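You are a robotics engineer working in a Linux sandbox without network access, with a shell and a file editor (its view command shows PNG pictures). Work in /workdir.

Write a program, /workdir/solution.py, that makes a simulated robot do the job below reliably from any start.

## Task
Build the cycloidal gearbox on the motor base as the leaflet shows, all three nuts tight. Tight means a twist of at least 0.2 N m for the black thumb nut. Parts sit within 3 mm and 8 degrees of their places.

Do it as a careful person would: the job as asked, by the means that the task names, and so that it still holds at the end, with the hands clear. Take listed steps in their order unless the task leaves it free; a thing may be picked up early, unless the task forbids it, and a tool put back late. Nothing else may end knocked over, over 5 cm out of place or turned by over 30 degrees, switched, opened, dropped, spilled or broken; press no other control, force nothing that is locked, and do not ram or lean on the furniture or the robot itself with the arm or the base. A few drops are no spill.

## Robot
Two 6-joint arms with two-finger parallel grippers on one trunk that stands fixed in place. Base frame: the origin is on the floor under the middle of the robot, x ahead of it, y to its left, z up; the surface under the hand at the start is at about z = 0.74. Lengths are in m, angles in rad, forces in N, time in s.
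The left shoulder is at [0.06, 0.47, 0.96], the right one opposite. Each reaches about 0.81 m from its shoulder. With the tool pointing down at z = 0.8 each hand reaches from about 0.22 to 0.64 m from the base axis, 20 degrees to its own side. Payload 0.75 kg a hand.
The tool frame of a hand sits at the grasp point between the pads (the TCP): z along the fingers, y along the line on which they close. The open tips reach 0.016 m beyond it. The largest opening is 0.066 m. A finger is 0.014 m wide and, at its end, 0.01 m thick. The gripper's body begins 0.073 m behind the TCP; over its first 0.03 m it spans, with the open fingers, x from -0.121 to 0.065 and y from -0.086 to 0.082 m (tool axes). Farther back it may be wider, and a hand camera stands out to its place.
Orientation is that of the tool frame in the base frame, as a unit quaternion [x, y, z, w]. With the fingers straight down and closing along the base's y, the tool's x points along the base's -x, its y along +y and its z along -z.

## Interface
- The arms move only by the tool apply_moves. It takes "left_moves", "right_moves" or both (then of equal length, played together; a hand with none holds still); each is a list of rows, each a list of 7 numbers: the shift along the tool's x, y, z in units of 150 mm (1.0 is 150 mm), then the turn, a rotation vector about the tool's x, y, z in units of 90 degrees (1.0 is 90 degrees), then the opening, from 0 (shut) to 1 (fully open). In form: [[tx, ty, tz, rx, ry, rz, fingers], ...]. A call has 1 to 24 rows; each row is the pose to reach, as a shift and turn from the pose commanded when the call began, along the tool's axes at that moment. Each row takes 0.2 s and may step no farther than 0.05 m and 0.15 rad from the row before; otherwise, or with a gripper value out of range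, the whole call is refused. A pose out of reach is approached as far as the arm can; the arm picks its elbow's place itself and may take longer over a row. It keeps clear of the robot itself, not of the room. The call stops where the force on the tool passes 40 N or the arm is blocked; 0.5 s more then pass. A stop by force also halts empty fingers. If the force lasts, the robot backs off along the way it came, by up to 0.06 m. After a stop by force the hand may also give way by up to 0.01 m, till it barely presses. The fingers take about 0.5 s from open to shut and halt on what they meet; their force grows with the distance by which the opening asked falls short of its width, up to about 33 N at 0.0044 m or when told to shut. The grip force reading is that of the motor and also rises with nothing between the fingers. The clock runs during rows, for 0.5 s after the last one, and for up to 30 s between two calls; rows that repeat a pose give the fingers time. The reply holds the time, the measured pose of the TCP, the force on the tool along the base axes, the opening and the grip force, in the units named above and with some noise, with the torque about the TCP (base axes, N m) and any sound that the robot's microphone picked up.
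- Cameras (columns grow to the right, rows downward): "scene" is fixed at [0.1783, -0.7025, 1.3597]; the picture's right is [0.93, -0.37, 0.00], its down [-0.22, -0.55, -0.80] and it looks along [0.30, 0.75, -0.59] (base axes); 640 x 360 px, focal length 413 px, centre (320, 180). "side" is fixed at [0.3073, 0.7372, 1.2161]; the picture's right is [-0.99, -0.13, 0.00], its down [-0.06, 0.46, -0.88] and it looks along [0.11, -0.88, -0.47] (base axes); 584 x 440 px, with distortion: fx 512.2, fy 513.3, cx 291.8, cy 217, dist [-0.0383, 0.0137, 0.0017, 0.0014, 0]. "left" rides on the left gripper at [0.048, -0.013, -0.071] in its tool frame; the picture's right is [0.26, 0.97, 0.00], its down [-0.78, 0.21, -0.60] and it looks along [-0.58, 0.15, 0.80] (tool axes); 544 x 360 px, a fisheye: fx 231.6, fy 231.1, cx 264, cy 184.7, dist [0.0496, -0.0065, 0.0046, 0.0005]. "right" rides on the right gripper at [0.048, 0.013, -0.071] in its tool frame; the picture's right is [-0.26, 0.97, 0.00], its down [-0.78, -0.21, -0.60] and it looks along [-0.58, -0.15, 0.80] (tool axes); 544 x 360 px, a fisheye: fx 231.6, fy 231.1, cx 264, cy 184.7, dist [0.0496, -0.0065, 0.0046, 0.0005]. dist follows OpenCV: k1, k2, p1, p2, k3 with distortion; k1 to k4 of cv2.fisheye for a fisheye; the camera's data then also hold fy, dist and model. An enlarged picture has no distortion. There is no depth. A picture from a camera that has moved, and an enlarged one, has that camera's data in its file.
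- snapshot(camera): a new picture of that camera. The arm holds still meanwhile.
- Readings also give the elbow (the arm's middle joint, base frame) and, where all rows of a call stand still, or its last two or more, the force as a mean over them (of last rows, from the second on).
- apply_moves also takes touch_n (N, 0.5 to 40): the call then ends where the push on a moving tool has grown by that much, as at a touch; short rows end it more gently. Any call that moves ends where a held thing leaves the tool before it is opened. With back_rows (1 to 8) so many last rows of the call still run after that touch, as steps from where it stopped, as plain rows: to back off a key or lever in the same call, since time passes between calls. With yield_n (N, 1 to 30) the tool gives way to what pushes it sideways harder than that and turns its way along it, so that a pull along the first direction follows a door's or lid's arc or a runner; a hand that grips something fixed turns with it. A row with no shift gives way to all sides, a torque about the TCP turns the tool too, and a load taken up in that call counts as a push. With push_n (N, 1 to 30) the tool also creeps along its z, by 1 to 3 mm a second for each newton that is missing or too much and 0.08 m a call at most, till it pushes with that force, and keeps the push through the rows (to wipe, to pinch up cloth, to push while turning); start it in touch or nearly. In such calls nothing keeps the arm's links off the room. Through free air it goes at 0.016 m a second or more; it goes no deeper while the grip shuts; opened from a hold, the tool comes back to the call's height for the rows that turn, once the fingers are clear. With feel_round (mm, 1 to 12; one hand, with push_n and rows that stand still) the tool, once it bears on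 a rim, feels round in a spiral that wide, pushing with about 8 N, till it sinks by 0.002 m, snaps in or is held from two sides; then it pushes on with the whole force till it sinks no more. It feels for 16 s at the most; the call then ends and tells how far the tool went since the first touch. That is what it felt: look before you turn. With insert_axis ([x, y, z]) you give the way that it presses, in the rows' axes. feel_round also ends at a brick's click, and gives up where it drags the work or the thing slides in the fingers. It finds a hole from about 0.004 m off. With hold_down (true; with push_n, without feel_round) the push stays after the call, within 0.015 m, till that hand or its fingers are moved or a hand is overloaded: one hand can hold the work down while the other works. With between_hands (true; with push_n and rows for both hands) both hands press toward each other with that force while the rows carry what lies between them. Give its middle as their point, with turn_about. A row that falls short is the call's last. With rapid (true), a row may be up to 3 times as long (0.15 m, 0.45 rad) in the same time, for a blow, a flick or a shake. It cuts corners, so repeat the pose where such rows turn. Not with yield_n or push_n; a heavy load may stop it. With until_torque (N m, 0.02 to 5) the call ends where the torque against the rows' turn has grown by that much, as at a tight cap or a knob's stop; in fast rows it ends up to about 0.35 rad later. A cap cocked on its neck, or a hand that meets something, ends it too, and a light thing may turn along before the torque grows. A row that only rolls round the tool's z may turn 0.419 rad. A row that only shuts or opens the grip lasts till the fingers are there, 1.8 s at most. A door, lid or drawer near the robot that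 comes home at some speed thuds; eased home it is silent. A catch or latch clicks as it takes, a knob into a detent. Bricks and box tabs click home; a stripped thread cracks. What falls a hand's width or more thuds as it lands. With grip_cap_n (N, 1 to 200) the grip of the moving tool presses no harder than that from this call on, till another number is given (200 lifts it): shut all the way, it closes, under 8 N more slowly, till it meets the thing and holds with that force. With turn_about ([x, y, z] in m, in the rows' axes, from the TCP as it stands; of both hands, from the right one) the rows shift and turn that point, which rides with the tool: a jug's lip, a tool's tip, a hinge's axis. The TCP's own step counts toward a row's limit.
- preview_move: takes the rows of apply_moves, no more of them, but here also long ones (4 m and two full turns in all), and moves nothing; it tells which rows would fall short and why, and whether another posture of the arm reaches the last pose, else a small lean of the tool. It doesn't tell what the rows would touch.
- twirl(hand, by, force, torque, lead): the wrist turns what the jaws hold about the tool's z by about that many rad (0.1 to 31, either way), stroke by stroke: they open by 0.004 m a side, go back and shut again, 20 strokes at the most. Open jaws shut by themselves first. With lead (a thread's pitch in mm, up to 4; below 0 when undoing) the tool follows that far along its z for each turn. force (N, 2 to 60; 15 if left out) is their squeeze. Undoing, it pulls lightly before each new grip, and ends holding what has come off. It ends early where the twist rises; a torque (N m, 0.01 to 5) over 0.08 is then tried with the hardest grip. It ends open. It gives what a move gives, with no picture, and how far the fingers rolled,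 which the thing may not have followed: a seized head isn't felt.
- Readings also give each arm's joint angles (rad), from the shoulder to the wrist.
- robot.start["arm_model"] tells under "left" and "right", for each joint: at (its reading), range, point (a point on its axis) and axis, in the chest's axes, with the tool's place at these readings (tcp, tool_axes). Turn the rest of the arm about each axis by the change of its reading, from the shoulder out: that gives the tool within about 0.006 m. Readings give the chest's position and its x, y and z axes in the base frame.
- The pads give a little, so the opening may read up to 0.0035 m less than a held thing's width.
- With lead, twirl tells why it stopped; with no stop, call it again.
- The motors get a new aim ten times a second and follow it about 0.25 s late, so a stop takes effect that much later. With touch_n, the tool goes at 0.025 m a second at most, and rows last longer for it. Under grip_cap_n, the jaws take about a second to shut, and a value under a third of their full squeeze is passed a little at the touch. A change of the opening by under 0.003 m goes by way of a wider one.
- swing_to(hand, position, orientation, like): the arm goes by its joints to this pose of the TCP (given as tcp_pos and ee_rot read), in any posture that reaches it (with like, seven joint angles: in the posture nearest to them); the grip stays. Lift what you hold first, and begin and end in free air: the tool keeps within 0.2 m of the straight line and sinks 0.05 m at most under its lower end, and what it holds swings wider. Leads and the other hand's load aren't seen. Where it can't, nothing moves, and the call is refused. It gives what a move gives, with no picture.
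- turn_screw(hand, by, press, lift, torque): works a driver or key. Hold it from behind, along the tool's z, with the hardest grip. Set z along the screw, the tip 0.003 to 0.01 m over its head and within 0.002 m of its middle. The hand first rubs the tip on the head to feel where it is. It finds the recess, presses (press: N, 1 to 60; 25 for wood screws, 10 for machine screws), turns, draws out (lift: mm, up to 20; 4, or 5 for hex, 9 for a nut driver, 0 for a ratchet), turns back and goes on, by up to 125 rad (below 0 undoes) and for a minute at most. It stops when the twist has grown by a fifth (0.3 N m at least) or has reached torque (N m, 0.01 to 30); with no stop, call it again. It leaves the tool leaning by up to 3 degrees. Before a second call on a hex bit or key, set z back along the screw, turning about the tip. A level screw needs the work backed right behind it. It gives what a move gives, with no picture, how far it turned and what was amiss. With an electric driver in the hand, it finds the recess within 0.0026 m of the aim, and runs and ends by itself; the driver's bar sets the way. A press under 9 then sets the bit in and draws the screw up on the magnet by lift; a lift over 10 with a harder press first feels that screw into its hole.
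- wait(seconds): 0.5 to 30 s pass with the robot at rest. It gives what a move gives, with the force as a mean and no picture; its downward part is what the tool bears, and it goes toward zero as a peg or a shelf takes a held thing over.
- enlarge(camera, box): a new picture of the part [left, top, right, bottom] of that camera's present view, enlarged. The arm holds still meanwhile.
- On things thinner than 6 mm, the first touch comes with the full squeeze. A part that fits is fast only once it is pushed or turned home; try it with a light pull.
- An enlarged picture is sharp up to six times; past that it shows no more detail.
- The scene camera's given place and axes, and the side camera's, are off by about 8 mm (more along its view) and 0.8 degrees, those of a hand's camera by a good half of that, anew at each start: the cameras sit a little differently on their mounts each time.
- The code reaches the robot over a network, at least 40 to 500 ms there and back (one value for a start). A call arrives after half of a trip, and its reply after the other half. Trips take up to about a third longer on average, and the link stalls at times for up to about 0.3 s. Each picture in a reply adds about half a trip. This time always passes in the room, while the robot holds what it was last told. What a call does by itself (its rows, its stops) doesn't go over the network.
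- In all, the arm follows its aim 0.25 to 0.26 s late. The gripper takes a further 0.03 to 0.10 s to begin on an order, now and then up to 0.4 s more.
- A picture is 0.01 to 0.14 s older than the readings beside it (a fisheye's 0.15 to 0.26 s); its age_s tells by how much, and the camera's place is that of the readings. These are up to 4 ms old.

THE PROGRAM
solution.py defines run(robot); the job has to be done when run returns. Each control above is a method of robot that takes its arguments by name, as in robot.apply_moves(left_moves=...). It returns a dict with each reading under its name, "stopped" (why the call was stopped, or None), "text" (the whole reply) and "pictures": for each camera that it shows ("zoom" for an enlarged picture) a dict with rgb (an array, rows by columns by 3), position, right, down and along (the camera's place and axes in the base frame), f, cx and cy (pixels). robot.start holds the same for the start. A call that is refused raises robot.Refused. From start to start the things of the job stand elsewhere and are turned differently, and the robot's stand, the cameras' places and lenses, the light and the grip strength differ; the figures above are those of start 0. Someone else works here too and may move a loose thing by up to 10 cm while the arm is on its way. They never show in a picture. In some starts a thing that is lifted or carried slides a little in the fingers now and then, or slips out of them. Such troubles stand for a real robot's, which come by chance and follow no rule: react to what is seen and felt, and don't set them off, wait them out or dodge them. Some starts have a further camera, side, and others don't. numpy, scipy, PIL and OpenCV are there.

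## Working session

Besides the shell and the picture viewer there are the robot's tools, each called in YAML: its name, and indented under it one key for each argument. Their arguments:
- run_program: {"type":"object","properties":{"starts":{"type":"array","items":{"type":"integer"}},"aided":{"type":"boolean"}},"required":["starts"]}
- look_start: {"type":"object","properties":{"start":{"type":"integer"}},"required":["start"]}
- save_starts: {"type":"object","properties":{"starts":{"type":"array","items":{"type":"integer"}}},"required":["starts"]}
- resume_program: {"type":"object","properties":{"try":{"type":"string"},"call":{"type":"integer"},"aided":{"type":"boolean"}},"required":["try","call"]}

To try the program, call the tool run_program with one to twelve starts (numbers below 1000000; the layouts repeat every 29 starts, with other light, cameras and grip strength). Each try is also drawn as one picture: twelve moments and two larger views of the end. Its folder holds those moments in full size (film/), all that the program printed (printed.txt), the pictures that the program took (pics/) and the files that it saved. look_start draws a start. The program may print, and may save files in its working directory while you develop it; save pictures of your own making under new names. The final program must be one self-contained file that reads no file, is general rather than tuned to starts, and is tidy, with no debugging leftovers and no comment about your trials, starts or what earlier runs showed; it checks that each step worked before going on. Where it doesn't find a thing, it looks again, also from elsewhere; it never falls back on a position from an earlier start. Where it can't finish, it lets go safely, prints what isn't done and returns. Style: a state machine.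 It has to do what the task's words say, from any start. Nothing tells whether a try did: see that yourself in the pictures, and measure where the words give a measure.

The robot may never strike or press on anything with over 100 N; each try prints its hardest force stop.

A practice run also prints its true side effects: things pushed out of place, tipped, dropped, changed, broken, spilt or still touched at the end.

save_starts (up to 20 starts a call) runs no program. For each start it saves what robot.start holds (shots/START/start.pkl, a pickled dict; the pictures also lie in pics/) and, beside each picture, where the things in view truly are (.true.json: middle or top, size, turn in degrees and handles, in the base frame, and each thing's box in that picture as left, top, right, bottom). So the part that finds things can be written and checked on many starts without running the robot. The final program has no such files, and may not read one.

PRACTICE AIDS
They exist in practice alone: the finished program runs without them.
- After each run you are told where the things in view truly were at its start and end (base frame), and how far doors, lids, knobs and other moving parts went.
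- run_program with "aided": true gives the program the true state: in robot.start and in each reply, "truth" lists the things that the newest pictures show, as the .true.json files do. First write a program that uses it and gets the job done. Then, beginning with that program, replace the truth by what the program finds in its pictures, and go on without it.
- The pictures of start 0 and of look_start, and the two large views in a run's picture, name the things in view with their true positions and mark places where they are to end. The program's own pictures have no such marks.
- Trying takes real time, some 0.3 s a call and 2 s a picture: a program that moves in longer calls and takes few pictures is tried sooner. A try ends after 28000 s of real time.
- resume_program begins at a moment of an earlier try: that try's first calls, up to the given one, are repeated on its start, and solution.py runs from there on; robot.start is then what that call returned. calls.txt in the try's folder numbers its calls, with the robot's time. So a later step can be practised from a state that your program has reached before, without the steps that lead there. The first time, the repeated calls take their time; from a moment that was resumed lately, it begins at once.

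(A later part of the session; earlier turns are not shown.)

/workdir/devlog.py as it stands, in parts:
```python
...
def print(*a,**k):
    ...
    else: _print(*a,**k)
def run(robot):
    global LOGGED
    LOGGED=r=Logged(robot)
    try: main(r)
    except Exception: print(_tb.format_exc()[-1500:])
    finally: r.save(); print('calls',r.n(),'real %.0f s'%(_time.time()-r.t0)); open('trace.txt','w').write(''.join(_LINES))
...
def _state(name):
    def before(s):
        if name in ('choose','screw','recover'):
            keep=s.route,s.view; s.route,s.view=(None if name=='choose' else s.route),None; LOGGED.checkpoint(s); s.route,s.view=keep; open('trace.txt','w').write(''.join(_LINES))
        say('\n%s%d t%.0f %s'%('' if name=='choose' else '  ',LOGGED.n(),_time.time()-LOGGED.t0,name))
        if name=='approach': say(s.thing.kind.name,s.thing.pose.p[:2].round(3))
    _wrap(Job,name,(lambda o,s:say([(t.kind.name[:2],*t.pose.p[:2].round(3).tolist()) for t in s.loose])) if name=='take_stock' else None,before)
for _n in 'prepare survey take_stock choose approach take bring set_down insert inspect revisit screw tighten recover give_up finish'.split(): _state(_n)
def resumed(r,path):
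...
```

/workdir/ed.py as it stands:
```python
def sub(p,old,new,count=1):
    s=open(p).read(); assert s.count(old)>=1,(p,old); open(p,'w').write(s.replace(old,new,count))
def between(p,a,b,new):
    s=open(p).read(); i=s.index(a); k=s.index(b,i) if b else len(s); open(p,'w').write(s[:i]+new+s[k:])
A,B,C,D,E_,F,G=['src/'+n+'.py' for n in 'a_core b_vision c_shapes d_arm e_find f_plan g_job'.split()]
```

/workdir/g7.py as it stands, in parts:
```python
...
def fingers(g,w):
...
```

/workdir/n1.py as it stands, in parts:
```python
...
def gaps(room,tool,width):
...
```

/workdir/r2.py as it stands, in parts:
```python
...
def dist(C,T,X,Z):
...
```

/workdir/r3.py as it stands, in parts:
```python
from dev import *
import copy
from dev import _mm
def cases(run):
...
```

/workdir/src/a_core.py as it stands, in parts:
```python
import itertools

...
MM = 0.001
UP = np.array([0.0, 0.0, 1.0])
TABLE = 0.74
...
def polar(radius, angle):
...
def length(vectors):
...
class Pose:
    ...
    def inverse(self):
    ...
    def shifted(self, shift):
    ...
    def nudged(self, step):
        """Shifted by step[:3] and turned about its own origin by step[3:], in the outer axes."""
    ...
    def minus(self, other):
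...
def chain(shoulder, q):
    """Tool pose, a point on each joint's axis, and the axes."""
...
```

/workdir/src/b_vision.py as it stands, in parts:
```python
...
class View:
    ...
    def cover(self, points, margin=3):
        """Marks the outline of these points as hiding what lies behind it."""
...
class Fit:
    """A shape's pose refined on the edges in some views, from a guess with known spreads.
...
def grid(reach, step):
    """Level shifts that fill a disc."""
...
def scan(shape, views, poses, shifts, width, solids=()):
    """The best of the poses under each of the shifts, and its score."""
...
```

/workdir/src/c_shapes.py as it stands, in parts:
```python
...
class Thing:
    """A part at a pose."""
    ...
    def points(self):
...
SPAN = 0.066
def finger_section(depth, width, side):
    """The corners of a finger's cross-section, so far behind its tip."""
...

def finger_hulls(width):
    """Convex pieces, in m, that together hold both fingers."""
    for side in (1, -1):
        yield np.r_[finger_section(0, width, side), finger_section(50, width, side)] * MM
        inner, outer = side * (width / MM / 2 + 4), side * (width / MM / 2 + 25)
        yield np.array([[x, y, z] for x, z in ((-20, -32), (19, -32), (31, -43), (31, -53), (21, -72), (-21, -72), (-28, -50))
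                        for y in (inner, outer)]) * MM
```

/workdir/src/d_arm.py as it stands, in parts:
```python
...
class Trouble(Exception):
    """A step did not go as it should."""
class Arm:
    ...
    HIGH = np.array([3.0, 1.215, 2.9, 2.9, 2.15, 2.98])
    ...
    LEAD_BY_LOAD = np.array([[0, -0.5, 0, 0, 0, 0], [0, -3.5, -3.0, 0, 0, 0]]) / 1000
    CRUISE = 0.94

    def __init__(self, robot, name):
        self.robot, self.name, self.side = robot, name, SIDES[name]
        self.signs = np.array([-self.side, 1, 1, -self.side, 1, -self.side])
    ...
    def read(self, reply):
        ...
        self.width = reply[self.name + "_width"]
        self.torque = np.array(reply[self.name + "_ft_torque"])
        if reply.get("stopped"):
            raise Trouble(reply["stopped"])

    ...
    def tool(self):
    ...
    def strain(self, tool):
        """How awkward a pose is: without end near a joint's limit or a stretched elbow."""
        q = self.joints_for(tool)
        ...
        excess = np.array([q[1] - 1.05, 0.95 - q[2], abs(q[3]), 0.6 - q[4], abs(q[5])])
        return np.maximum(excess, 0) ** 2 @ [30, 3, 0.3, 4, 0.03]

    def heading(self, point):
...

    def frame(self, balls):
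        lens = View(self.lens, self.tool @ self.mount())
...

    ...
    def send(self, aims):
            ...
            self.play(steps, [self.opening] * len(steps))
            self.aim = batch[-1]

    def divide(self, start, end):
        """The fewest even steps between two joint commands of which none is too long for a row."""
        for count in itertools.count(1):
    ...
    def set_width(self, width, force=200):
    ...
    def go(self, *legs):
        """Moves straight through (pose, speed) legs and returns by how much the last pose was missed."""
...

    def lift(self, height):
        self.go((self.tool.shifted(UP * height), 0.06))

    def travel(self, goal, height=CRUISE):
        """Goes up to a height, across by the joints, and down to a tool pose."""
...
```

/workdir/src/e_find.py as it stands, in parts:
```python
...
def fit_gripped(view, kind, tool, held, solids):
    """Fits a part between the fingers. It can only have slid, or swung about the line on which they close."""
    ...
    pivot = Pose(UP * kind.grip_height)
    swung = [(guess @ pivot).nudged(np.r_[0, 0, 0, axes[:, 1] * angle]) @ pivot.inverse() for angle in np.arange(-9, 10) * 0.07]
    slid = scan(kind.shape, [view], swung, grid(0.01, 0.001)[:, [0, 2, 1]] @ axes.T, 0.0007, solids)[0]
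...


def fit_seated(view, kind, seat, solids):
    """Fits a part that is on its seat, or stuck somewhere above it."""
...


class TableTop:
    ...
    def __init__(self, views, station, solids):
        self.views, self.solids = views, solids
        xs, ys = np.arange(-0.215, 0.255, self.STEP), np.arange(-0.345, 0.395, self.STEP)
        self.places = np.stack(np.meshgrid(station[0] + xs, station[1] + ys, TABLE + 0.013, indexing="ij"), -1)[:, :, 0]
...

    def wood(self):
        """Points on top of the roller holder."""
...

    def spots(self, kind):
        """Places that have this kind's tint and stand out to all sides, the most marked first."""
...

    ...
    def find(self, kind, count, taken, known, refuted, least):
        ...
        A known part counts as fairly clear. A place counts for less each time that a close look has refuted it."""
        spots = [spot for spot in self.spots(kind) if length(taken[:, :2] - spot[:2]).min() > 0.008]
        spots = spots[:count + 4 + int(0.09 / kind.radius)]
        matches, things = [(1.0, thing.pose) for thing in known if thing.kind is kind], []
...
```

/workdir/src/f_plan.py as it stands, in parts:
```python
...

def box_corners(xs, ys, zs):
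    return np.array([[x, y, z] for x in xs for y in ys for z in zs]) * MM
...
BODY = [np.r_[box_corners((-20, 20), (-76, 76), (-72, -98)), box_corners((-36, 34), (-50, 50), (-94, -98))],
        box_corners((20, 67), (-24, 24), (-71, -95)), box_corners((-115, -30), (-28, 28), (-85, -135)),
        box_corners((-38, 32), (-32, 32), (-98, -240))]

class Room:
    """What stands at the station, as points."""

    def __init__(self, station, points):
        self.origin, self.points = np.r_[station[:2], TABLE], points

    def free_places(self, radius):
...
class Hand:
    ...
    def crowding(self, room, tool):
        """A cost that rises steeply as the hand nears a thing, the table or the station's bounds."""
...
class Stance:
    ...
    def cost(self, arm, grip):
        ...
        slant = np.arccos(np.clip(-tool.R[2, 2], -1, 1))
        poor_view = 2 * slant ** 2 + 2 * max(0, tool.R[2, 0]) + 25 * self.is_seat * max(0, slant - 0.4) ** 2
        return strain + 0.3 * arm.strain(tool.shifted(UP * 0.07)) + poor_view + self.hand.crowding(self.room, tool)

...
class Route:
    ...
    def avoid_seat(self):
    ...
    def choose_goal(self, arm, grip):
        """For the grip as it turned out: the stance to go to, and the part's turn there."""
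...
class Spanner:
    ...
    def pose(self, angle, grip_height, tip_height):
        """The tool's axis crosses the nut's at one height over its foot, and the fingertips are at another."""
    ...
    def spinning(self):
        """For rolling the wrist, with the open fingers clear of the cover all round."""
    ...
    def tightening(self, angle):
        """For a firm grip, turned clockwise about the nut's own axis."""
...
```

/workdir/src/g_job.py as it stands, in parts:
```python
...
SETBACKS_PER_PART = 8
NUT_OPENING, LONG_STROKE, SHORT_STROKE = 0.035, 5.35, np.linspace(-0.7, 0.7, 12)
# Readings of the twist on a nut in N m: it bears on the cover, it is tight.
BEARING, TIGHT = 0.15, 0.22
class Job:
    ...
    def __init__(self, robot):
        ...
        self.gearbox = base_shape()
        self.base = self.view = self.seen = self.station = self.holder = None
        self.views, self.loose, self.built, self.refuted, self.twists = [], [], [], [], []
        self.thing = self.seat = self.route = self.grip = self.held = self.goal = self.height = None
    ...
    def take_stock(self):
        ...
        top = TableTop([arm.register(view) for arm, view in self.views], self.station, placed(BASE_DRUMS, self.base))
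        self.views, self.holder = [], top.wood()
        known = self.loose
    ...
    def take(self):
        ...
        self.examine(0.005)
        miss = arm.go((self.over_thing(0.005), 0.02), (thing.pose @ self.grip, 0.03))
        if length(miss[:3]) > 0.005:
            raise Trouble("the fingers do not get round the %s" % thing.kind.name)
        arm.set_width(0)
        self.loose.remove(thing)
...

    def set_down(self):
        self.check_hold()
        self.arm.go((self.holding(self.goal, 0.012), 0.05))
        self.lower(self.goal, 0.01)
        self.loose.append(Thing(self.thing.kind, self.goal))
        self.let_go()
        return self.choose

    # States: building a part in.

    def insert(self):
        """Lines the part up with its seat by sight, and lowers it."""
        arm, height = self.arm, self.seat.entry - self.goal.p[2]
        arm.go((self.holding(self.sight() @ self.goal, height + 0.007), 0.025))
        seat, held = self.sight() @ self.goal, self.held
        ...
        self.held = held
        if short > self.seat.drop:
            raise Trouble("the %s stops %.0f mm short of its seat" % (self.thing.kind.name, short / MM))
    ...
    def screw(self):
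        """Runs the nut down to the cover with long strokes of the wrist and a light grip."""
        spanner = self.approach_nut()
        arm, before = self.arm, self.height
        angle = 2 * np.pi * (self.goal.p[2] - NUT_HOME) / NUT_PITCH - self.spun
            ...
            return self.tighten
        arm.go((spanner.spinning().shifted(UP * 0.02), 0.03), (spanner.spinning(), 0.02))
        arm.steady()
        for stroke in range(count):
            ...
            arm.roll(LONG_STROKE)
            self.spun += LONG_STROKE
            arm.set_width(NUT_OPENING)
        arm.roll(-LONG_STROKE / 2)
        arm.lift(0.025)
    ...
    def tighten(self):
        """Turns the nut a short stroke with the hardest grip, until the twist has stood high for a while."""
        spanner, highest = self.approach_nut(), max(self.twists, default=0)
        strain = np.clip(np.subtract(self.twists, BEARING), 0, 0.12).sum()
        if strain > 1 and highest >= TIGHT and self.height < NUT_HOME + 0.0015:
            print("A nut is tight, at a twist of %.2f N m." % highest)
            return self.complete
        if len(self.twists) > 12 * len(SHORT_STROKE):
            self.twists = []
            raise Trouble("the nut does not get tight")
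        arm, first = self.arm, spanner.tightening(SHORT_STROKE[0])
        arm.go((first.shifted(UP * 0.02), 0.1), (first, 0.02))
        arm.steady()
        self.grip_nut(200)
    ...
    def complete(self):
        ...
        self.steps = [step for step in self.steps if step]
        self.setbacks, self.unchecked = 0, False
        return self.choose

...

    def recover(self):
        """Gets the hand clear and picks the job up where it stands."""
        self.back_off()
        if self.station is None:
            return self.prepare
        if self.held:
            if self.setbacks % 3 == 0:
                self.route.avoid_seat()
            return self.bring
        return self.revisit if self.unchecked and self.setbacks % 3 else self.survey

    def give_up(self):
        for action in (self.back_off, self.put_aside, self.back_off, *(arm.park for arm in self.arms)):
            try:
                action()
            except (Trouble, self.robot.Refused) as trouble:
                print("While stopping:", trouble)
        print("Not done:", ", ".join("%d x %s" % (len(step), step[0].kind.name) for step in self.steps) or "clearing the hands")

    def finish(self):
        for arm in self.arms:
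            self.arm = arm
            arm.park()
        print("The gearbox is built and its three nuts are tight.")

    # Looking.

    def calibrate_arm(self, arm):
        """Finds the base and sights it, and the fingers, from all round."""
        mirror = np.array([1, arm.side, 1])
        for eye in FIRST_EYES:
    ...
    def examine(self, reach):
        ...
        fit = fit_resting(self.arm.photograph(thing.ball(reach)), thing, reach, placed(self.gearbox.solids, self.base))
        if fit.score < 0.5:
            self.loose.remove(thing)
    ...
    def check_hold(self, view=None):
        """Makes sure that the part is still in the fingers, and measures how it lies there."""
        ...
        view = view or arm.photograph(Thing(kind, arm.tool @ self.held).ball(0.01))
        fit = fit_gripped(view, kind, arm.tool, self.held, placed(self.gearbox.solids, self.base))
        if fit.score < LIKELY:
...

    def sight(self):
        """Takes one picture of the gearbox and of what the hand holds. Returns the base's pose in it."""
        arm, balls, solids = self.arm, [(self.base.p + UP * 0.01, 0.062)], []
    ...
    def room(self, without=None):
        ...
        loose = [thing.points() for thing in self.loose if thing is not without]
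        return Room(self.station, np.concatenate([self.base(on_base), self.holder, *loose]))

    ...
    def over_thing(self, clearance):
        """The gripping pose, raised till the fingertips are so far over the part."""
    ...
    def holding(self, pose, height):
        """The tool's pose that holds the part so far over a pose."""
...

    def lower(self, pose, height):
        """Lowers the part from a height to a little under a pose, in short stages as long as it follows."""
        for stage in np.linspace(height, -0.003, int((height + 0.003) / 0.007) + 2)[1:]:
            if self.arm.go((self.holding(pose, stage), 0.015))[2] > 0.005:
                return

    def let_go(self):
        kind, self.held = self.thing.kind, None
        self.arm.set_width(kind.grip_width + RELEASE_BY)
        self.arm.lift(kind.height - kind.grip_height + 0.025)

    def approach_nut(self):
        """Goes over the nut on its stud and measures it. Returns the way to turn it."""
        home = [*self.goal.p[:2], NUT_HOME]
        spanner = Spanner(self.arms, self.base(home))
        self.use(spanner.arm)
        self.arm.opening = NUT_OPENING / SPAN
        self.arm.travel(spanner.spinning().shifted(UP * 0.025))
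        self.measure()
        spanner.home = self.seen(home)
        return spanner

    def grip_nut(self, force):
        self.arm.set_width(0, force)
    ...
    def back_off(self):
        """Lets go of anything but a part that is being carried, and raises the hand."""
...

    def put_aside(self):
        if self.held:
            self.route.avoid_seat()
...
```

```bash
cd /workdir; for s in 0 19 2 3; do echo == $s; cut -c1-330 runs/037_start$s/trace.txt | sed 's/base [^)]*)//g; s/seated [^)]*)//g; s/go ([^)]*)//g' | grep -v "choose\|approach\|take\|bring\|insert\|prepare" | head -22; done
```

```text
== 0

  86 t336 inspect   
  107 t411 inspect   
SCREW 108    (1.9,0.5,0.2) w25.1 T0.08/0.08 w35.0 (0.8,0.2,0.2) w24.9 T0.03/0.03 w34.7 (0.9,0.4,0.4) w25.2 T0.05/0.05 w35.0 (0.7,0.6,0.4) w24.8 T0.04/0.04 w34.9 (1.0,0.3,0.5) w25.0 T0.05/0.05 w35.0 (1.3,1.5,1.4) w24.8 T0.04/0.04 w35.0 (0.9,1.1,0.7) w25.2
after long -119.0 (33.5) t 549  w24.5 w34.6  w24.4 
F 33.2 RAMP w35.6  w24.5 -0.518 0.03 -12.0 | -0.487 0.06 -10.0 | -0.445 0.03 -8.0 | -0.417 0.12 -6.0 | -0.379 0.08 -4.0 | -0.344 0.07 -2.0 | -0.314 0.09 0.0 | -0.279 0.14 2.0 | -0.244 0.12 4.0 | -0.209 0.15 6.0 | -0.176 0.15 8.0 | -0.140 0.18 10.0 | -0.107 0.25 11.0 | -0.071 0.22 13.0 | -0.041 0.24 14.0 | 0.00
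 w35.6  w24.8 L -3.0 L -30.0 w35.6  w24.7 from -12.0 [([0.419, -0.021], -90.0)] 
 w34.7  w24.4 
TEST normal {} T-0.17 past 27.0 real 17 w35.2     w24.4 L 15.0 L -12.0 from -12.0 [([0.415, -0.028], -97.0)] 
 w34.6  w24.6 
TEST quick {} T0.18 past 26.0 real 14 w35.4     w24.4 L 14.0 L -13.0 from -13.0 [([0.415, -0.028], -97.0)] 
 w34.4  w24.5 
TEST deep {'dz': -0.002} T0.27 past 24.0 real 16 w34.6     w24.6 L 11.0 L -15.0 w34.8  w24.6 from -12.0 [([0.415, -0.029], -96.0)] 
 w34.6  w24.2 
TEST high {'dz': 0.005} T0.31 past 24.0 real 17 w35.2     w24.4 L 13.0 L -14.0 from -14.0 [([0.415, -0.029], -96.0)] 
 w34.4  w24.5 
TEST back {'dx': -0.0035} T0.32 past 24.0 real 18 w34.5     w24.5 L 12.0 L -14.0 from -14.0 [([0.415, -0.029], -96.0)] 
 w34.5  w24.3 
TEST front {'dx': 0.008} T0.02 past 22.0 real 15 w35.1     w24.4 L 5.0 L -21.0 w34.5  w24.4 from -9.0 [([0.412, -0.036], -101.0)] 
 w34.7  w24.2 
TEST tilt {'tilt': 0.35} T0.36 past 24.0 real 18 w35.5     w24.4 L 6.0 L -20.0 w34.9  w24.5 from -12.0 [([0.412, -0.037], -102.0)] 
 w34.5  w50.5 
== 19

  88 t330 inspect   
*** Setback: the nut is not where it was seen 
  92 t350 recover 
  95 t355 survey 
  145 t520 inspect   
SCREW 146    (-0.8,-1.2,-3.3) w25.6 T0.00/-0.02 w35.3 (-1.8,-0.3,-0.5) w25.3 T0.02/0.01 w35.7 (-0.6,-1.2,-1.9) w25.9 T0.00/-0.01 w35.3 (-1.9,0.1,-1.0) w25.2 T0.02/0.01 w35.2 (-3.0,-0.4,-3.8) w25.7 T0.08/0.08 w35.5 (-0.5,-0.7,-0.2) w25.6 T0.11/0.12 w35.5
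after long -115.0 (33.0) t 654  w25.1 w34.9  w24.9 
F 25.2 RAMP w34.8  w24.9 -0.541 0.13 -13.0 | -0.499 0.06 -11.0 | -0.469 0.06 -10.0 | -0.428 0.14 -8.0 | -0.384 0.16 -7.0 | -0.354 0.11 -5.0 | -0.314 0.12 -3.0 | -0.278 0.09 -2.0 | -0.239 0.10 0.0 | -0.202 0.15 1.0 | -0.161 0.16 3.0 | -0.127 0.18 4.0 | -0.084 0.18 5.0 | -0.045 0.18 7.0 | -0.010 0.17 8.0 | 0.024
 w34.7  w25.0 L 4.0 L -21.0 w35.0  w24.7 from -12.0 [([0.517, -0.068], -89.0)] 
 w34.8  w24.6 
TEST normal {} T0.21 past 16.0 real 20 w34.8     w24.8 L 5.0 L -21.0 w34.6  w24.8 from -12.0 [([0.517, -0.067], -90.0)] 
 w34.9  w24.9 
TEST quick {} T0.15 past 14.0 real 18 w34.5     w25.1 L 4.0 L -22.0 w34.4  w25.0 from -12.0 [([0.516, -0.067], -90.0)] 
 w34.9  w24.6 
TEST deep {'dz': -0.002} T0.23 past 32.0 real 19 w34.7     w24.7 L 31.0 L 31.0 L 31.0 w34.7  w24.5 L 30.0 L 29.0 L 29.0 w34.9  w24.7 L 28.0 L 27.0 L 26.0 w34.9  w24.8 L 26.0 L 22
 w35.1  w24.8 
TEST high {'dz': 0.005} T0.18 past 15.0 real 19 w35.0     w24.7 L 5.0 L -21.0 w34.8  w24.9 from -12.0 [([0.515, -0.064], -89.0)] 
 w34.8  w24.9 
TEST back {'dx': -0.0035} T0.19 past 16.0 real 13 w35.0     w24.9 L 15.0 L -2.0 L -28.0 w34.5  w25.0 from -14.0 [([0.514, -0.063], -89.0)] 
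 w34.9  w24.6 TROUBLE front stopped in row 9 (right hand): the held thing left the tool; the commanded pose is now the measured one w8.2   w35.2     w24.5 
 w34.8  w25.0 
== 2

  84 t324 inspect   
  106 t405 inspect   
SCREW 107    (0.1,-0.6,0.6) w24.7 T0.01/0.01 w35.3 (-0.0,-0.5,0.5) w24.7 T0.04/0.04 w35.0 (-0.0,-1.2,0.5) w25.2 T0.04/0.04 w34.9 (0.4,-0.8,0.6) w25.0 T0.00/-0.00 w34.7 (0.3,-0.5,0.6) w25.4 T0.03/0.03 w34.8 (1.0,-0.7,1.1) w24.8 T0.02/0.02 w34.9 (0.4,-0.6
after long -94.0 (35.0) t 541  w24.9 
F 22.5 RAMP w34.6  w24.9 -0.422 0.12 -13.0 | -0.391 0.08 -11.0 | -0.356 0.06 -9.0 | -0.316 0.06 -7.0 | -0.287 0.09 -6.0 | -0.245 0.09 -4.0 | -0.215 0.09 -2.0 | -0.180 0.14 -1.0 | -0.152 0.18 0.0 | -0.112 0.14 1.0 | -0.073 0.17 3.0 | -0.045 0.14 5.0 | -0.007 0.20 6.0 | 0.030 0.21 8.0 | 0.058 0.24 9.0 | 0.092 0.19 
 w34.6  w25.0 L -13.0 from -13.0 [([0.449, 0.043], 29.0)] 
 w35.0  w24.8 
TEST normal {} T0.22 past 17.0 real 21 w34.9     w25.0 L 9.0 L -17.0 w34.6  w25.0 from -12.0 [([0.449, 0.043], 29.0)] 
 w35.1  w25.2 
TEST quick {} T0.13 past 19.0 real 13 w34.6     w25.0 L 19.0 L 4.0 L -22.0 w34.9  w25.0 from -12.0 [([0.449, 0.043], 29.0)] 
 w34.9  w25.1 
TEST deep {'dz': -0.002} T0.17 past 17.0 real 17 w35.0     w25.0 L 9.0 L -17.0 w34.4  w24.9 from -12.0 [([0.449, 0.043], 29.0)] 
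 w34.9  w24.9 
TEST high {'dz': 0.005} T0.14 past 16.0 real 18 w35.0     w24.7 L 9.0 L -18.0 w34.7  w25.1 from -12.0 [([0.449, 0.043], 29.0)] 
 w34.7  w25.1 
TEST back {'dx': -0.0035} T0.27 past 20.0 real 20 w34.9     w24.6 L 20.0 L 6.0 L -20.0 w34.8  w24.7 from -13.0 [([0.449, 0.043], 29.0)] 
 w35.1  w24.5 TROUBLE front stopped in row 9 (left hand): the held thing left the tool; the commanded pose is now the measured one w8.0 
*** Setback: the base is not where it was seen 
*** calls 341 real 1061 s 
== 3

  88 t349 inspect   
  108 t420 inspect   
SCREW 109    (1.7,0.3,-0.2) w24.8 T-0.04/-0.04 w35.0 (0.8,-0.2,-1.0) w25.0 T-0.01/-0.01 w35.1 (1.2,0.2,-0.5) w25.2 T-0.04/-0.04 w34.9 (1.9,1.2,-0.5) w24.8 T-0.01/-0.01 w34.9 (1.3,0.9,-1.5) w25.0 T-0.01/-0.01 w34.8 (1.1,0.9,-1.1) w25.0 T0.00/0.00 w35.0
after long -106.0 (33.7) t 562  w24.8 
F 20.9 RAMP w34.8  w24.6 -0.433 0.09 -11.0 | -0.394 0.12 -9.0 | -0.364 0.12 -8.0 | -0.324 0.09 -5.0 | -0.295 0.05 -4.0 | -0.255 0.11 -1.0 | -0.225 0.10 0.0 | -0.188 0.15 2.0 | -0.152 0.13 4.0 | -0.124 0.18 6.0 | -0.091 0.13 7.0 | -0.054 0.19 8.0 | -0.022 0.18 9.0 | 0.010 0.21 11.0 | 0.047 0.21 12.0 | 0.084 0.2
 w34.7  w24.7 L 13.0 L -11.0 from -11.0 [([0.468, -0.02], -90.0)] 
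 w34.5  w25.2 
TEST normal {} T0.10 past 16.0 real 17 w34.9     w24.8 L 13.0 L -13.0 from -13.0 [([0.468, -0.02], -90.0)] 
 w34.7  w25.0 
TEST quick {} T0.21 past 18.0 real 15 w34.7     w24.7 L 17.0 L 7.0 L -19.0 w35.0  w24.8 from -13.0 [([0.468, -0.02], -90.0)] 
 w35.0  w25.1 
TEST deep {'dz': -0.002} T0.25 past 21.0 real 21 w35.0     w25.1 L 20.0 L 19.0 L 18.0 w34.5  w25.1 L 18.0 L 8.0 L -19.0 w34.6  w24.9 from -12.0 [([0.467, -0.021], -90.0)] 
 w35.4  w25.1 
TEST high {'dz': 0.005} T0.05 past 14.0 real 19 w35.0     w25.0 L -11.0 from -11.0 [([0.467, -0.021], -90.0)] 
 w34.5  w25.3 
TEST back {'dx': -0.0035} T0.10 past 16.0 real 17 w35.1     w25.0 L -9.0 from -9.0 [([0.467, -0.021], -90.0)] 
 w35.1  w23.7 TROUBLE front stopped in row 7 (right hand): the held thing left the tool; the commanded pose is now the measured one w7.8   w35.0     w24.6 L 
 w35.0  w24.9 
TEST tilt {'tilt': 0.35} T0.14 past 17.0 real 20 w35.1     w25.1 L 9.0 L -17.0 w34.3  w24.6 from -13.0 [([0.464, -0.029], -94.0)] 
 w34.9  w50.1 
TEST snap {} T0.22 past 18.0 real 11 w34.8     w24.9 L 17.0 L 3.0 L -23.0 w34.8  w25.1 from -12.0 [([0.464, -0.03], -94.0)] 
```

```bash
cd /workdir; cat >> r2.py <<'E'
print()
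def skin(w,n=3):
    return np.unique(np.concatenate([np.linspace(a,b,n) for p in [*finger_hulls(w),*BODY] for a,b in itertools.combinations(p,2)]).round(4),axis=0)
sh=np.array([0.06,0.47,0.96])
for q,w in (([1.461,0.937,0.0,1.087,-0.958,1.019,1.792],0.0166),([1.47,0.939,0.0,1.089,-1.009,1.044,1.819],.0166),([1.243,0.183,0.0,2.323,-0.408,0.599,1.45],0.023),([1.269,1.018,0.0,1.042,-0.51,1.632,2.494],0.009),([1.281,0.508,0.0,1.566,-0.019,1.018,-0.209],0.022),([1.281,0.553,0.0,1.587,-0.028,0.946,-0.208],0.022)):
    T=chain(sh,np.array(q)[[0,1,3,4,5,6]]*[-1,1,1,-1,1,-1])[0]; print(T.p,[dist(skin(x,5),[T],0.183,0.838)[0].round(4) for x in (w,0.066)])
for n in (3,4,5):
    C=skin(0.066,n); r=least_squares(lambda x:dist(C,hit,x[0],x[1]),[0.17,0.81],loss='soft_l1',f_scale=0.002); e=dist(C,hit,*r.x); g=dist(C,free,*r.x); print(n,len(C),r.x,np.percentile(e,[0,5,25,50,75,95,98,99]).round(3),np.sort(g)[:5])
E
python3 r2.py | tail -10
```

```text
[ 0.2639 -0.1092  0.8245] [np.float64(-0.015), np.float64(-0.015)]
[ 0.2654 -0.1082  0.8298] [np.float64(-0.0142), np.float64(-0.0142)]
[0.2008 0.1947 0.8086] [np.float64(-0.0055), np.float64(-0.0081)]
[0.2893 0.0609 0.778 ] [np.float64(0.0003), np.float64(0.0003)]
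[0.1976 0.0199 0.849 ] [np.float64(0.0019), np.float64(-0.0063)]
[0.1992 0.0189 0.8229] [np.float64(-0.0076), np.float64(-0.0205)]
3 435 [0.1806 0.833 ] [-0.015 -0.007 -0.002  0.     0.001  0.006  0.007  0.009] [-0.0081 -0.0078 -0.006  -0.0041 -0.0039]
4 968 [0.1799 0.8329] [-0.014 -0.007 -0.002  0.     0.001  0.004  0.006  0.009] [-0.0077 -0.0074 -0.0059 -0.0041 -0.0038]
5 1319 [0.1787 0.8332] [-0.013 -0.007 -0.001  0.     0.001  0.004  0.007  0.008] [-0.0073 -0.0065 -0.0061 -0.0041 -0.0034]
```

```bash
cd /workdir; cat > /tmp/e1.py <<'E'
import sys; sys.path.insert(0,'/workdir')
from ed import *
# ---- shapes
between(C,'def finger_hulls(width):',None,'''def finger_hull(width, side):
    return np.r_[finger_section(0, width, side), finger_section(50, width, side)] * MM


def finger_hulls(width):
    """Convex pieces, in m, that together hold both fingers."""
    for side in (1, -1):
        yield finger_hull(width, side)
        inner, outer = side * (width / MM / 2 + 4), side * (width / MM / 2 + 25)
        yield np.array([[x, y, z] for x, z in ((-20, -32), (19, -32), (31, -43), (31, -53), (21, -72), (-21, -72), (-28, -50))
                        for y in (inner, outer)]) * MM


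def box_corners(xs, ys, zs):
    return np.array([[x, y, z] for x in xs for y in ys for z in zs]) * MM


# The fingers' rail, the camera, the housing opposite it, and the wrist.
BODY = [np.r_[box_corners((-20, 20), (-76, 76), (-72, -98)), box_corners((-36, 34), (-50, 50), (-94, -98))],
        box_corners((20, 67), (-24, 24), (-71, -95)), box_corners((-115, -30), (-28, 28), (-85, -135)),
        box_corners((-38, 32), (-32, 32), (-98, -240))]
# Points all over the open hand.
SKIN = np.unique([(a + b) / 2 for piece in [*finger_hulls(SPAN), *BODY] for a in piece for b in piece], axis=0)
''')
between(F,'def box_corners','class Room','')
# ---- arm
sub(D,'''    CRUISE = 0.94
''','''    CRUISE = 0.94
    # The front and the top of the trunk's deck, which the robot keeps its hands clear of.
    DECK = np.array([0.18, 0.833])
''')
sub(D,'''        """How awkward a pose is: without end near a joint's limit or a stretched elbow."""''','''        """How awkward a pose is: steeply more near the deck, without end near a joint's limit or a stretched elbow."""''')
sub(D,'''        return np.maximum(excess, 0) ** 2 @ [30, 3, 0.3, 4, 0.03]
''','''        gaps = chain(self.shoulder, q)[0](SKIN)[:, ::2] - self.DECK
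        gap = np.maximum(gaps.max(1), length(np.maximum(gaps, 0)) + np.minimum(gaps.max(1), 0)).min()
        return np.maximum(excess, 0) ** 2 @ [30, 3, 0.3, 4, 0.03] + np.exp(min((0.008 - gap) / 0.003, 9))
''')
sub(D,'''        gap = np.maximum(gaps.max(1), length(np.maximum(gaps, 0)) + np.minimum(gaps.max(1), 0)).min()
''','''        gap = (length(np.maximum(gaps, 0)) + np.minimum(gaps.max(1), 0)).min()
''')
sub(D,'''        self.torque = np.array(reply[self.name + "_ft_torque"])
''','''        self.torque = np.array(reply[self.name + "_ft_torque"])
        self.fell_short = "out of reach" in reply["text"]
''')
sub(D,'''            self.aim = batch[-1]
''','''            self.aim = batch[-1]
            if self.fell_short:
                raise Trouble("the %s arm falls short of a pose" % self.name)
''')
sub(D,'''    def frame(self, balls):''','''    def between_fingers(self, view):
        """The view for what lies wholly between the fingers: only the one on the camera's side can hide that."""
        view = copy.copy(view)
        view.covered = np.zeros_like(view.covered)
        view.cover(self.tool(finger_hull(view.width, -self.side)), 2)
        return view

    def frame(self, balls):''')
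sub(A,'import itertools','import copy\nimport itertools')
sub(D,'''    def lift(self, height):''','''    def descend(self, over, goal, speed):
        """Comes down on a pose by way of another one, and corrects a miss unless something is in the way."""
        miss = self.go((over, speed), (goal, 0.025))[:3]
        for _ in range(3):
            if length(miss) > 0.0025 and miss[2] < 0.004:
                miss = self.go((goal, 0.015))[:3]
        if length(miss) > 0.005 or miss[2] > 0.004:
            raise Trouble("the fingers of the %s hand do not get round the part" % self.name)

    def lift(self, height):''')
# ---- find
between(E_,'    swung = [(guess @ pivot)','def fit_seated','''    swung = [(guess @ pivot).nudged(np.r_[0, 0, 0, axes[:, 1] * angle]) @ pivot.inverse() for angle in np.arange(-9, 10) * 0.06]
    slides = grid(0.008, 0.001)[:, [0, 2, 1]] * [0.6, 0, 1] @ axes.T
    slid = sorted((scan(kind.shape, [view], [pose], slides, 0.0005, solids) for pose in swung), key=lambda found: -found[1])
    fits = [Fit(kind.shape, [view], pose, prior, (1, 0.6, 0.3, 0.15), solids) for pose, _ in [(guess, 0), *slid[:4]]]
    return max(fits, key=lambda fit: fit.score - length(fit.pose.minus(guess).reshape(2, 3)) @ [4, 0.2])


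''')
between(E_,'    def wood(self):','    def spots','''    def clutter(self):
        """Points on top of wooden things, such as the roller holder, and of the neighbours' orange ones."""
        red, green, blue = np.moveaxis(self.tones, -1, 0)
        wood, orange = np.uint8(length(self.tones - self.WOOD) < 0.22), np.uint8((red > green + 0.45) & (green > blue + 0.4))
        for operation in (cv2.MORPH_CLOSE, cv2.MORPH_OPEN):
            wood = cv2.morphologyEx(wood, operation, np.ones((9, 9)), borderValue=0)
        return np.concatenate([self.places[::3, ::3][cv2.dilate(mask, np.ones((3, 3)))[::3, ::3] > 0] + UP * rise
                               for mask, rise in ((wood, 0.005), (orange, 0.005), (orange, 0.015))])

''')
sub(E_,'np.arange(-0.345, 0.395, self.STEP)','np.arange(-0.345, 0.415, self.STEP)')
sub(E_,'''> 0.008]
        spots = spots[:count''','''> 0.008]
        spots = spots[:count''')
# ---- plan
sub(F,'''    """What stands at the station, as points."""

    def __init__(self, station, points):
        self.origin, self.points = np.r_[station[:2], TABLE], points
''','''    """What stands at the station, as points, and the tool poses at which something has gone wrong."""

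    def __init__(self, station, points, mishaps):
        self.origin, self.points, self.mishaps = np.r_[station[:2], TABLE], points, mishaps

    def doubt(self, tool):
        ways = [tool.minus(mishap) / [0.02, 0.02, 0.1, 0.3, 0.3, 0.3] for mishap in self.mishaps]
        return 0.8 * sum(np.exp(-way @ way) for way in ways)
''')
sub(F,'''2 * max(0, tool.R[2, 0]) + 25 * self.is_seat * max(0, slant - 0.4) ** 2
        return strain + 0.3 * arm.strain(tool.shifted(UP * 0.07)) + poor_view + self.hand.crowding(self.room, tool)''','''4 * max(0, tool.R[2, 0]) + 25 * self.is_seat * max(0, slant - 0.4) ** 2
        return (strain + 0.3 * arm.strain(tool.shifted(UP * 0.07)) + poor_view
                + self.hand.crowding(self.room, tool) + self.room.doubt(tool))''')
# ---- job
sub(G,'''NUT_OPENING, LONG_STROKE, SHORT_STROKE = 0.035, 5.35, np.linspace(-0.7, 0.7, 12)''','''# The opening round a nut and the angles of the strokes: to run it down, and to tighten it.
SPINNING_WIDTH, LONG_STROKE = 0.036, 5.35
TIGHTENING_WIDTH, SHORT_STROKE = 0.044, np.linspace(-0.7, 0.7, 12)''')
sub(G,'self.station = self.holder = None','self.station = self.clutter = None')
sub(G,'self.refuted, self.twists = [], [], [], [], []','self.refuted, self.mishaps, self.twists = [], [], [], [], [], []')
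sub(G,'self.views, self.holder = [], top.wood()','self.views, self.clutter = [], top.clutter()')
sub(G,'self.holder, *loose]))','self.clutter, *loose]), self.mishaps)')
sub(G,'''        miss = arm.go((self.over_thing(0.005), 0.02), (thing.pose @ self.grip, 0.03))
        if length(miss[:3]) > 0.005:
            raise Trouble("the fingers do not get round the %s" % thing.kind.name)
''','''        arm.descend(self.over_thing(0.005), thing.pose @ self.grip, 0.02)
''')
between(G,'    def set_down(self):','    # States: building','''    def set_down(self):
        """Stands the part on the table, to be gripped anew."""
        self.check_hold()
        if self.touch_down(self.goal) > 0.007:
            raise Trouble("the %s does not reach the table" % self.thing.kind.name)
        self.loose.append(Thing(self.thing.kind, self.goal))
        self.let_go()
        return self.choose

''')
between(G,'        arm.go((self.holding(self.sight() @ self.goal','        if short > self.seat.drop','''        self.check_hold(self.frame())
        arm.go((self.holding(self.locate() @ self.goal, height + 0.007), 0.025))
        self.frame()
        self.lower(self.locate() @ self.goal, height + 0.003)
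        held = self.held
        self.check_hold(self.frame())
        seat = self.locate() @ self.goal
        short = max((seat.inverse() @ arm.tool @ way).p[2] for way in (held, self.held))
''')
sub(G,'''        self.check_hold(self.frame())
        arm.go((self.holding(self.locate() @ self.goal, height + 0.007), 0.025))
        self.frame()
        self.lower(self.locate() @ self.goal, height + 0.003)
        held = self.held
        self.check_hold(self.frame())
        seat = self.locate() @ self.goal
''','''        arm.go((self.holding(self.sight(with_hold=True) @ self.goal, height + 0.007), 0.025))
        self.lower(self.sight() @ self.goal, height + 0.003)
        held, seat = self.held, self.sight(with_hold=True) @ self.goal
''')
sub(G,'''        arm.go((spanner.spinning().shifted(UP * 0.02), 0.03), (spanner.spinning(), 0.02))
''','''        arm.descend(spanner.spinning().shifted(UP * 0.02), spanner.spinning(), 0.03)
''')
sub(G,'''            self.spun += LONG_STROKE
            arm.set_width(NUT_OPENING)''','''            self.spun += LONG_STROKE
            arm.set_width(SPINNING_WIDTH)''')
sub(G,'''        spanner = self.approach_nut()
        arm, before''','''        spanner = self.approach_nut(SPINNING_WIDTH)
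        arm, before''')
sub(G,'''self.approach_nut(), max(self.twists, default=0)
        strain = np.clip(np.subtract(self.twists, BEARING), 0, 0.12).sum()
        if strain > 1 and''','''self.approach_nut(TIGHTENING_WIDTH), max(self.twists, default=0)
        strain = np.clip(np.subtract(self.twists, BEARING), 0, 0.08).sum()
        if strain > 2 and''')
sub(G,'''> 12 * len(SHORT_STROKE):
            self.twists = []
''','''> 18 * len(SHORT_STROKE):
''')
sub(G,'''        arm.go((first.shifted(UP * 0.02), 0.1), (first, 0.02))
''','''        arm.descend(first.shifted(UP * 0.02), first, 0.1)
''')
sub(G,'''        arm.set_width(NUT_OPENING)
        arm.go((spanner.tightening(end)''','''        arm.set_width(TIGHTENING_WIDTH)
        arm.go((spanner.tightening(end)''')
sub(G,'''        self.setbacks, self.unchecked = 0, False
''','''        self.setbacks, self.unchecked, self.mishaps = 0, False, []
''')
between(G,'    def recover(self):','    def finish(self):','''    def recover(self):
        """Gets the hand clear and picks the job up where it stands."""
        self.mishaps.append(self.arm.tool)
        self.twists = []
        self.back_off()
        if self.station is None:
            return self.prepare
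        if self.held:
            return self.bring if self.setbacks % 3 else self.put_aside
        return self.revisit if self.unchecked and self.setbacks % 3 else self.survey

    def put_aside(self):
        """Puts what the hand holds down on a free place, by feel."""
        if self.held:
            self.route.avoid_seat()
            stance, spin = self.route.choose_goal(self.arm, self.held.inverse())
            self.arm.travel(self.holding(stance.pose @ spin, 0.06))
            self.touch_down(stance.pose @ spin)
            self.let_go()
        return self.survey

    def give_up(self):
        for action in (self.back_off, self.put_aside, self.back_off, *(arm.park for arm in self.arms)):
            try:
                action()
            except (Trouble, self.robot.Refused) as trouble:
                print("While stopping:", trouble)
        print("Not done:", ", ".join("%d x %s" % (len(step), step[0].kind.name) for step in self.steps) or "clearing the hands")

''')
sub(G,'if fit.score < 0.5:','if fit.score < 0.4 + thing.kind.clarity / 2:')
sub(G,'''        fit = fit_gripped(view, kind''','''        if kind.radius < kind.grip_width / 2 + MM:
            view = arm.between_fingers(view)
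        fit = fit_gripped(view, kind''')
sub(G,'''    def sight(self):
        """Takes one picture of the gearbox and of what the hand holds. Returns the base's pose in it."""''','''    def sight(self, with_hold=False):
        """Takes one picture of the gearbox and of what the hand holds. Returns the base's pose in it."""''')
sub(G,'''        if self.held:
            self.check_hold(self.view)
            solids''','''        if with_hold:
            self.check_hold(self.view)
        if self.held:
            solids''')
between(G,'    def lower(self','    def let_go','''    def lower(self, pose, height):
        """Lowers the part from a height to a little under its seat, in short stages as long as it follows.

        Where it sticks on the way, a small circle eases it in."""
        circle = np.c_[np.r_[polar(0.0025, np.arange(10) * np.pi / 4), [[0, 0]]], np.zeros(11)]
        self.arm.go((self.holding(pose, height), 0.01))
        for stage in np.linspace(height, -0.003, int((height + 0.003) / 0.0055) + 2)[1:]:
            miss = self.arm.go((self.holding(pose, stage), 0.015))[2]
            if min(miss, stage + miss) > 0.003:
                miss = self.arm.go(*((self.holding(pose.shifted(shift), stage), 0.01) for shift in circle))[2]
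            if miss > 0.005:
                return

    def touch_down(self, pose):
        """Lowers the part till it meets something. Returns at what height over the pose that was."""
        self.arm.go((self.holding(pose, 0.016), 0.05))
        for stage in np.arange(0.008, -0.01, -0.004):
            miss = self.arm.go((self.holding(pose, stage), 0.015))[2]
            if miss > 0.003:
                break
        return stage + miss

''')
sub(G,'def approach_nut(self):','def approach_nut(self, width):')
sub(G,'self.arm.opening = NUT_OPENING / SPAN','self.arm.opening = width / SPAN')
between(G,'    def put_aside(self):\n        if self.held:','def run(robot)','\n')
E
python3 /tmp/e1.py; sed -i 's/s.route,s.view=keep; open/s.route,s.view=keep; open/; s/_wrap(Job,.sight.,lambda out,s:/_wrap(Job,"sight",lambda out,s,**k:/; s/tighten recover give_up/tighten recover put_aside give_up/' devlog.py; tail -22 src/g_job.py; grep -n NUT_OPENING src/*; cat m6.py m6lib.py | head -80
```

```text
        self.measure()
        spanner.home = self.seen(home)
        return spanner

    def grip_nut(self, force):
        self.arm.set_width(0, force)
        if not self.arm.grips(NUT.grip_width):
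            raise Trouble("the fingers do not close on the nut")

    def back_off(self):
        """Lets go of anything but a part that is being carried, and raises the hand."""
        arm = self.arm
        arm.read(self.robot.wait(seconds=0.5))
        if self.held and not arm.grips(self.thing.kind.grip_width):
            self.held = None
        if not self.held and arm.opening == 0:
            arm.set_width(arm.width + 0.008)
        arm.withdraw()


def run(robot):
    Job(robot).run()
from m6lib import *
def tl(g): return np.arccos(np.clip(-g.R[2,2],-1,1))
for s in map(int,sys.argv[1:]):
    base,loose,wood=layout(s); built=[]; out=[]; t0=time.time()
    def room(*but): return Room(base.p,np.concatenate([base(rings(BASE_DRUMS)),wood]+[t.points() for t in loose if t not in but]+[base(t.points()) for t in built]))
    for seats in leaflet_steps():
        while seats:
            kind=seats[0].kind; things=[t for t in loose if t.kind is kind]
            S=[Stance(arms,room(t),kind,t.pose) for t in things]; E=[Route(arms,room(),kind,base@x.pose) for x in seats]
            C=np.array([[min((a.costs+b.seat.prospects()).min(),6)+0.01*min(a.costs.min(),99) for b in E] for a in S]); r,c=linear_sum_assignment(C); k=C[r,c].argmin(); t,x=things[r[k]],seats[c[k]]
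            st,R=S[r[k]],E[c[k]]; o=kind.name[:2]
            for _ in range(3):
                try: arm,g=R.choose_grip(st); end,spin=R.choose_goal(arm,g)
                except Trouble as e: o+='!!'+str(e); break
                o+='%s%.1f/%.1f+%.1f'%(arm.name[0].upper(),tl(g),st.cost(arm,g),end.cost(arm,spin@g))
                if end.is_seat: break
                t.pose=end.pose@spin; st=Stance(arms,room(t),kind,t.pose); o+='>'
            if kind is NUT: a,tool=screwing_pose(arms,base(x.pose.p+UP*0.0115)); o+='[%s%.2f q2 %.2f]'%(a.name[0],tl(tool),a.joints_for(tool)[2])
            out.append(o); loose.remove(t); seats.remove(x); built.append(Thing(kind,x.pose))
    print(s,base.p[:2],' '.join(out),'t%.0f'%(time.time()-t0),flush=True)
from m1 import *
j0=loads('runs/031_start2/ck_61.pkl'); arms=j0.arms
for a in arms: a.errors=a.errors*0
def layout(s):
    tr=truth(s); b=[t for t in tr if t['name']=='motor base']
    if not b: b=[dict(centre={1:(.455,-.17),6:(.455,.03),17:(.405,.03),19:(.505,-.07)}[s],yaw=-90)]
    base=standing(b[0]['centre'],np.radians(b[0]['yaw']+90)); things=[]
    for t in tr:
        if t['name'] in KN: things.append(Thing(KN[t['name']],Pose([*t['centre'][:2],TABLE],rot_z(np.radians(t['yaw']+180)))))
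    h=([t['centre'] for t in tr if t['name']=='roller holder']+[base.p+[-.115,.19,0]])[0]
    wood=np.array([[h[0]+x,h[1]+y,TABLE+0.018] for x in np.arange(-.036,.037,.006) for y in np.arange(-.07,.071,.006)])
    return base,things,wood
```

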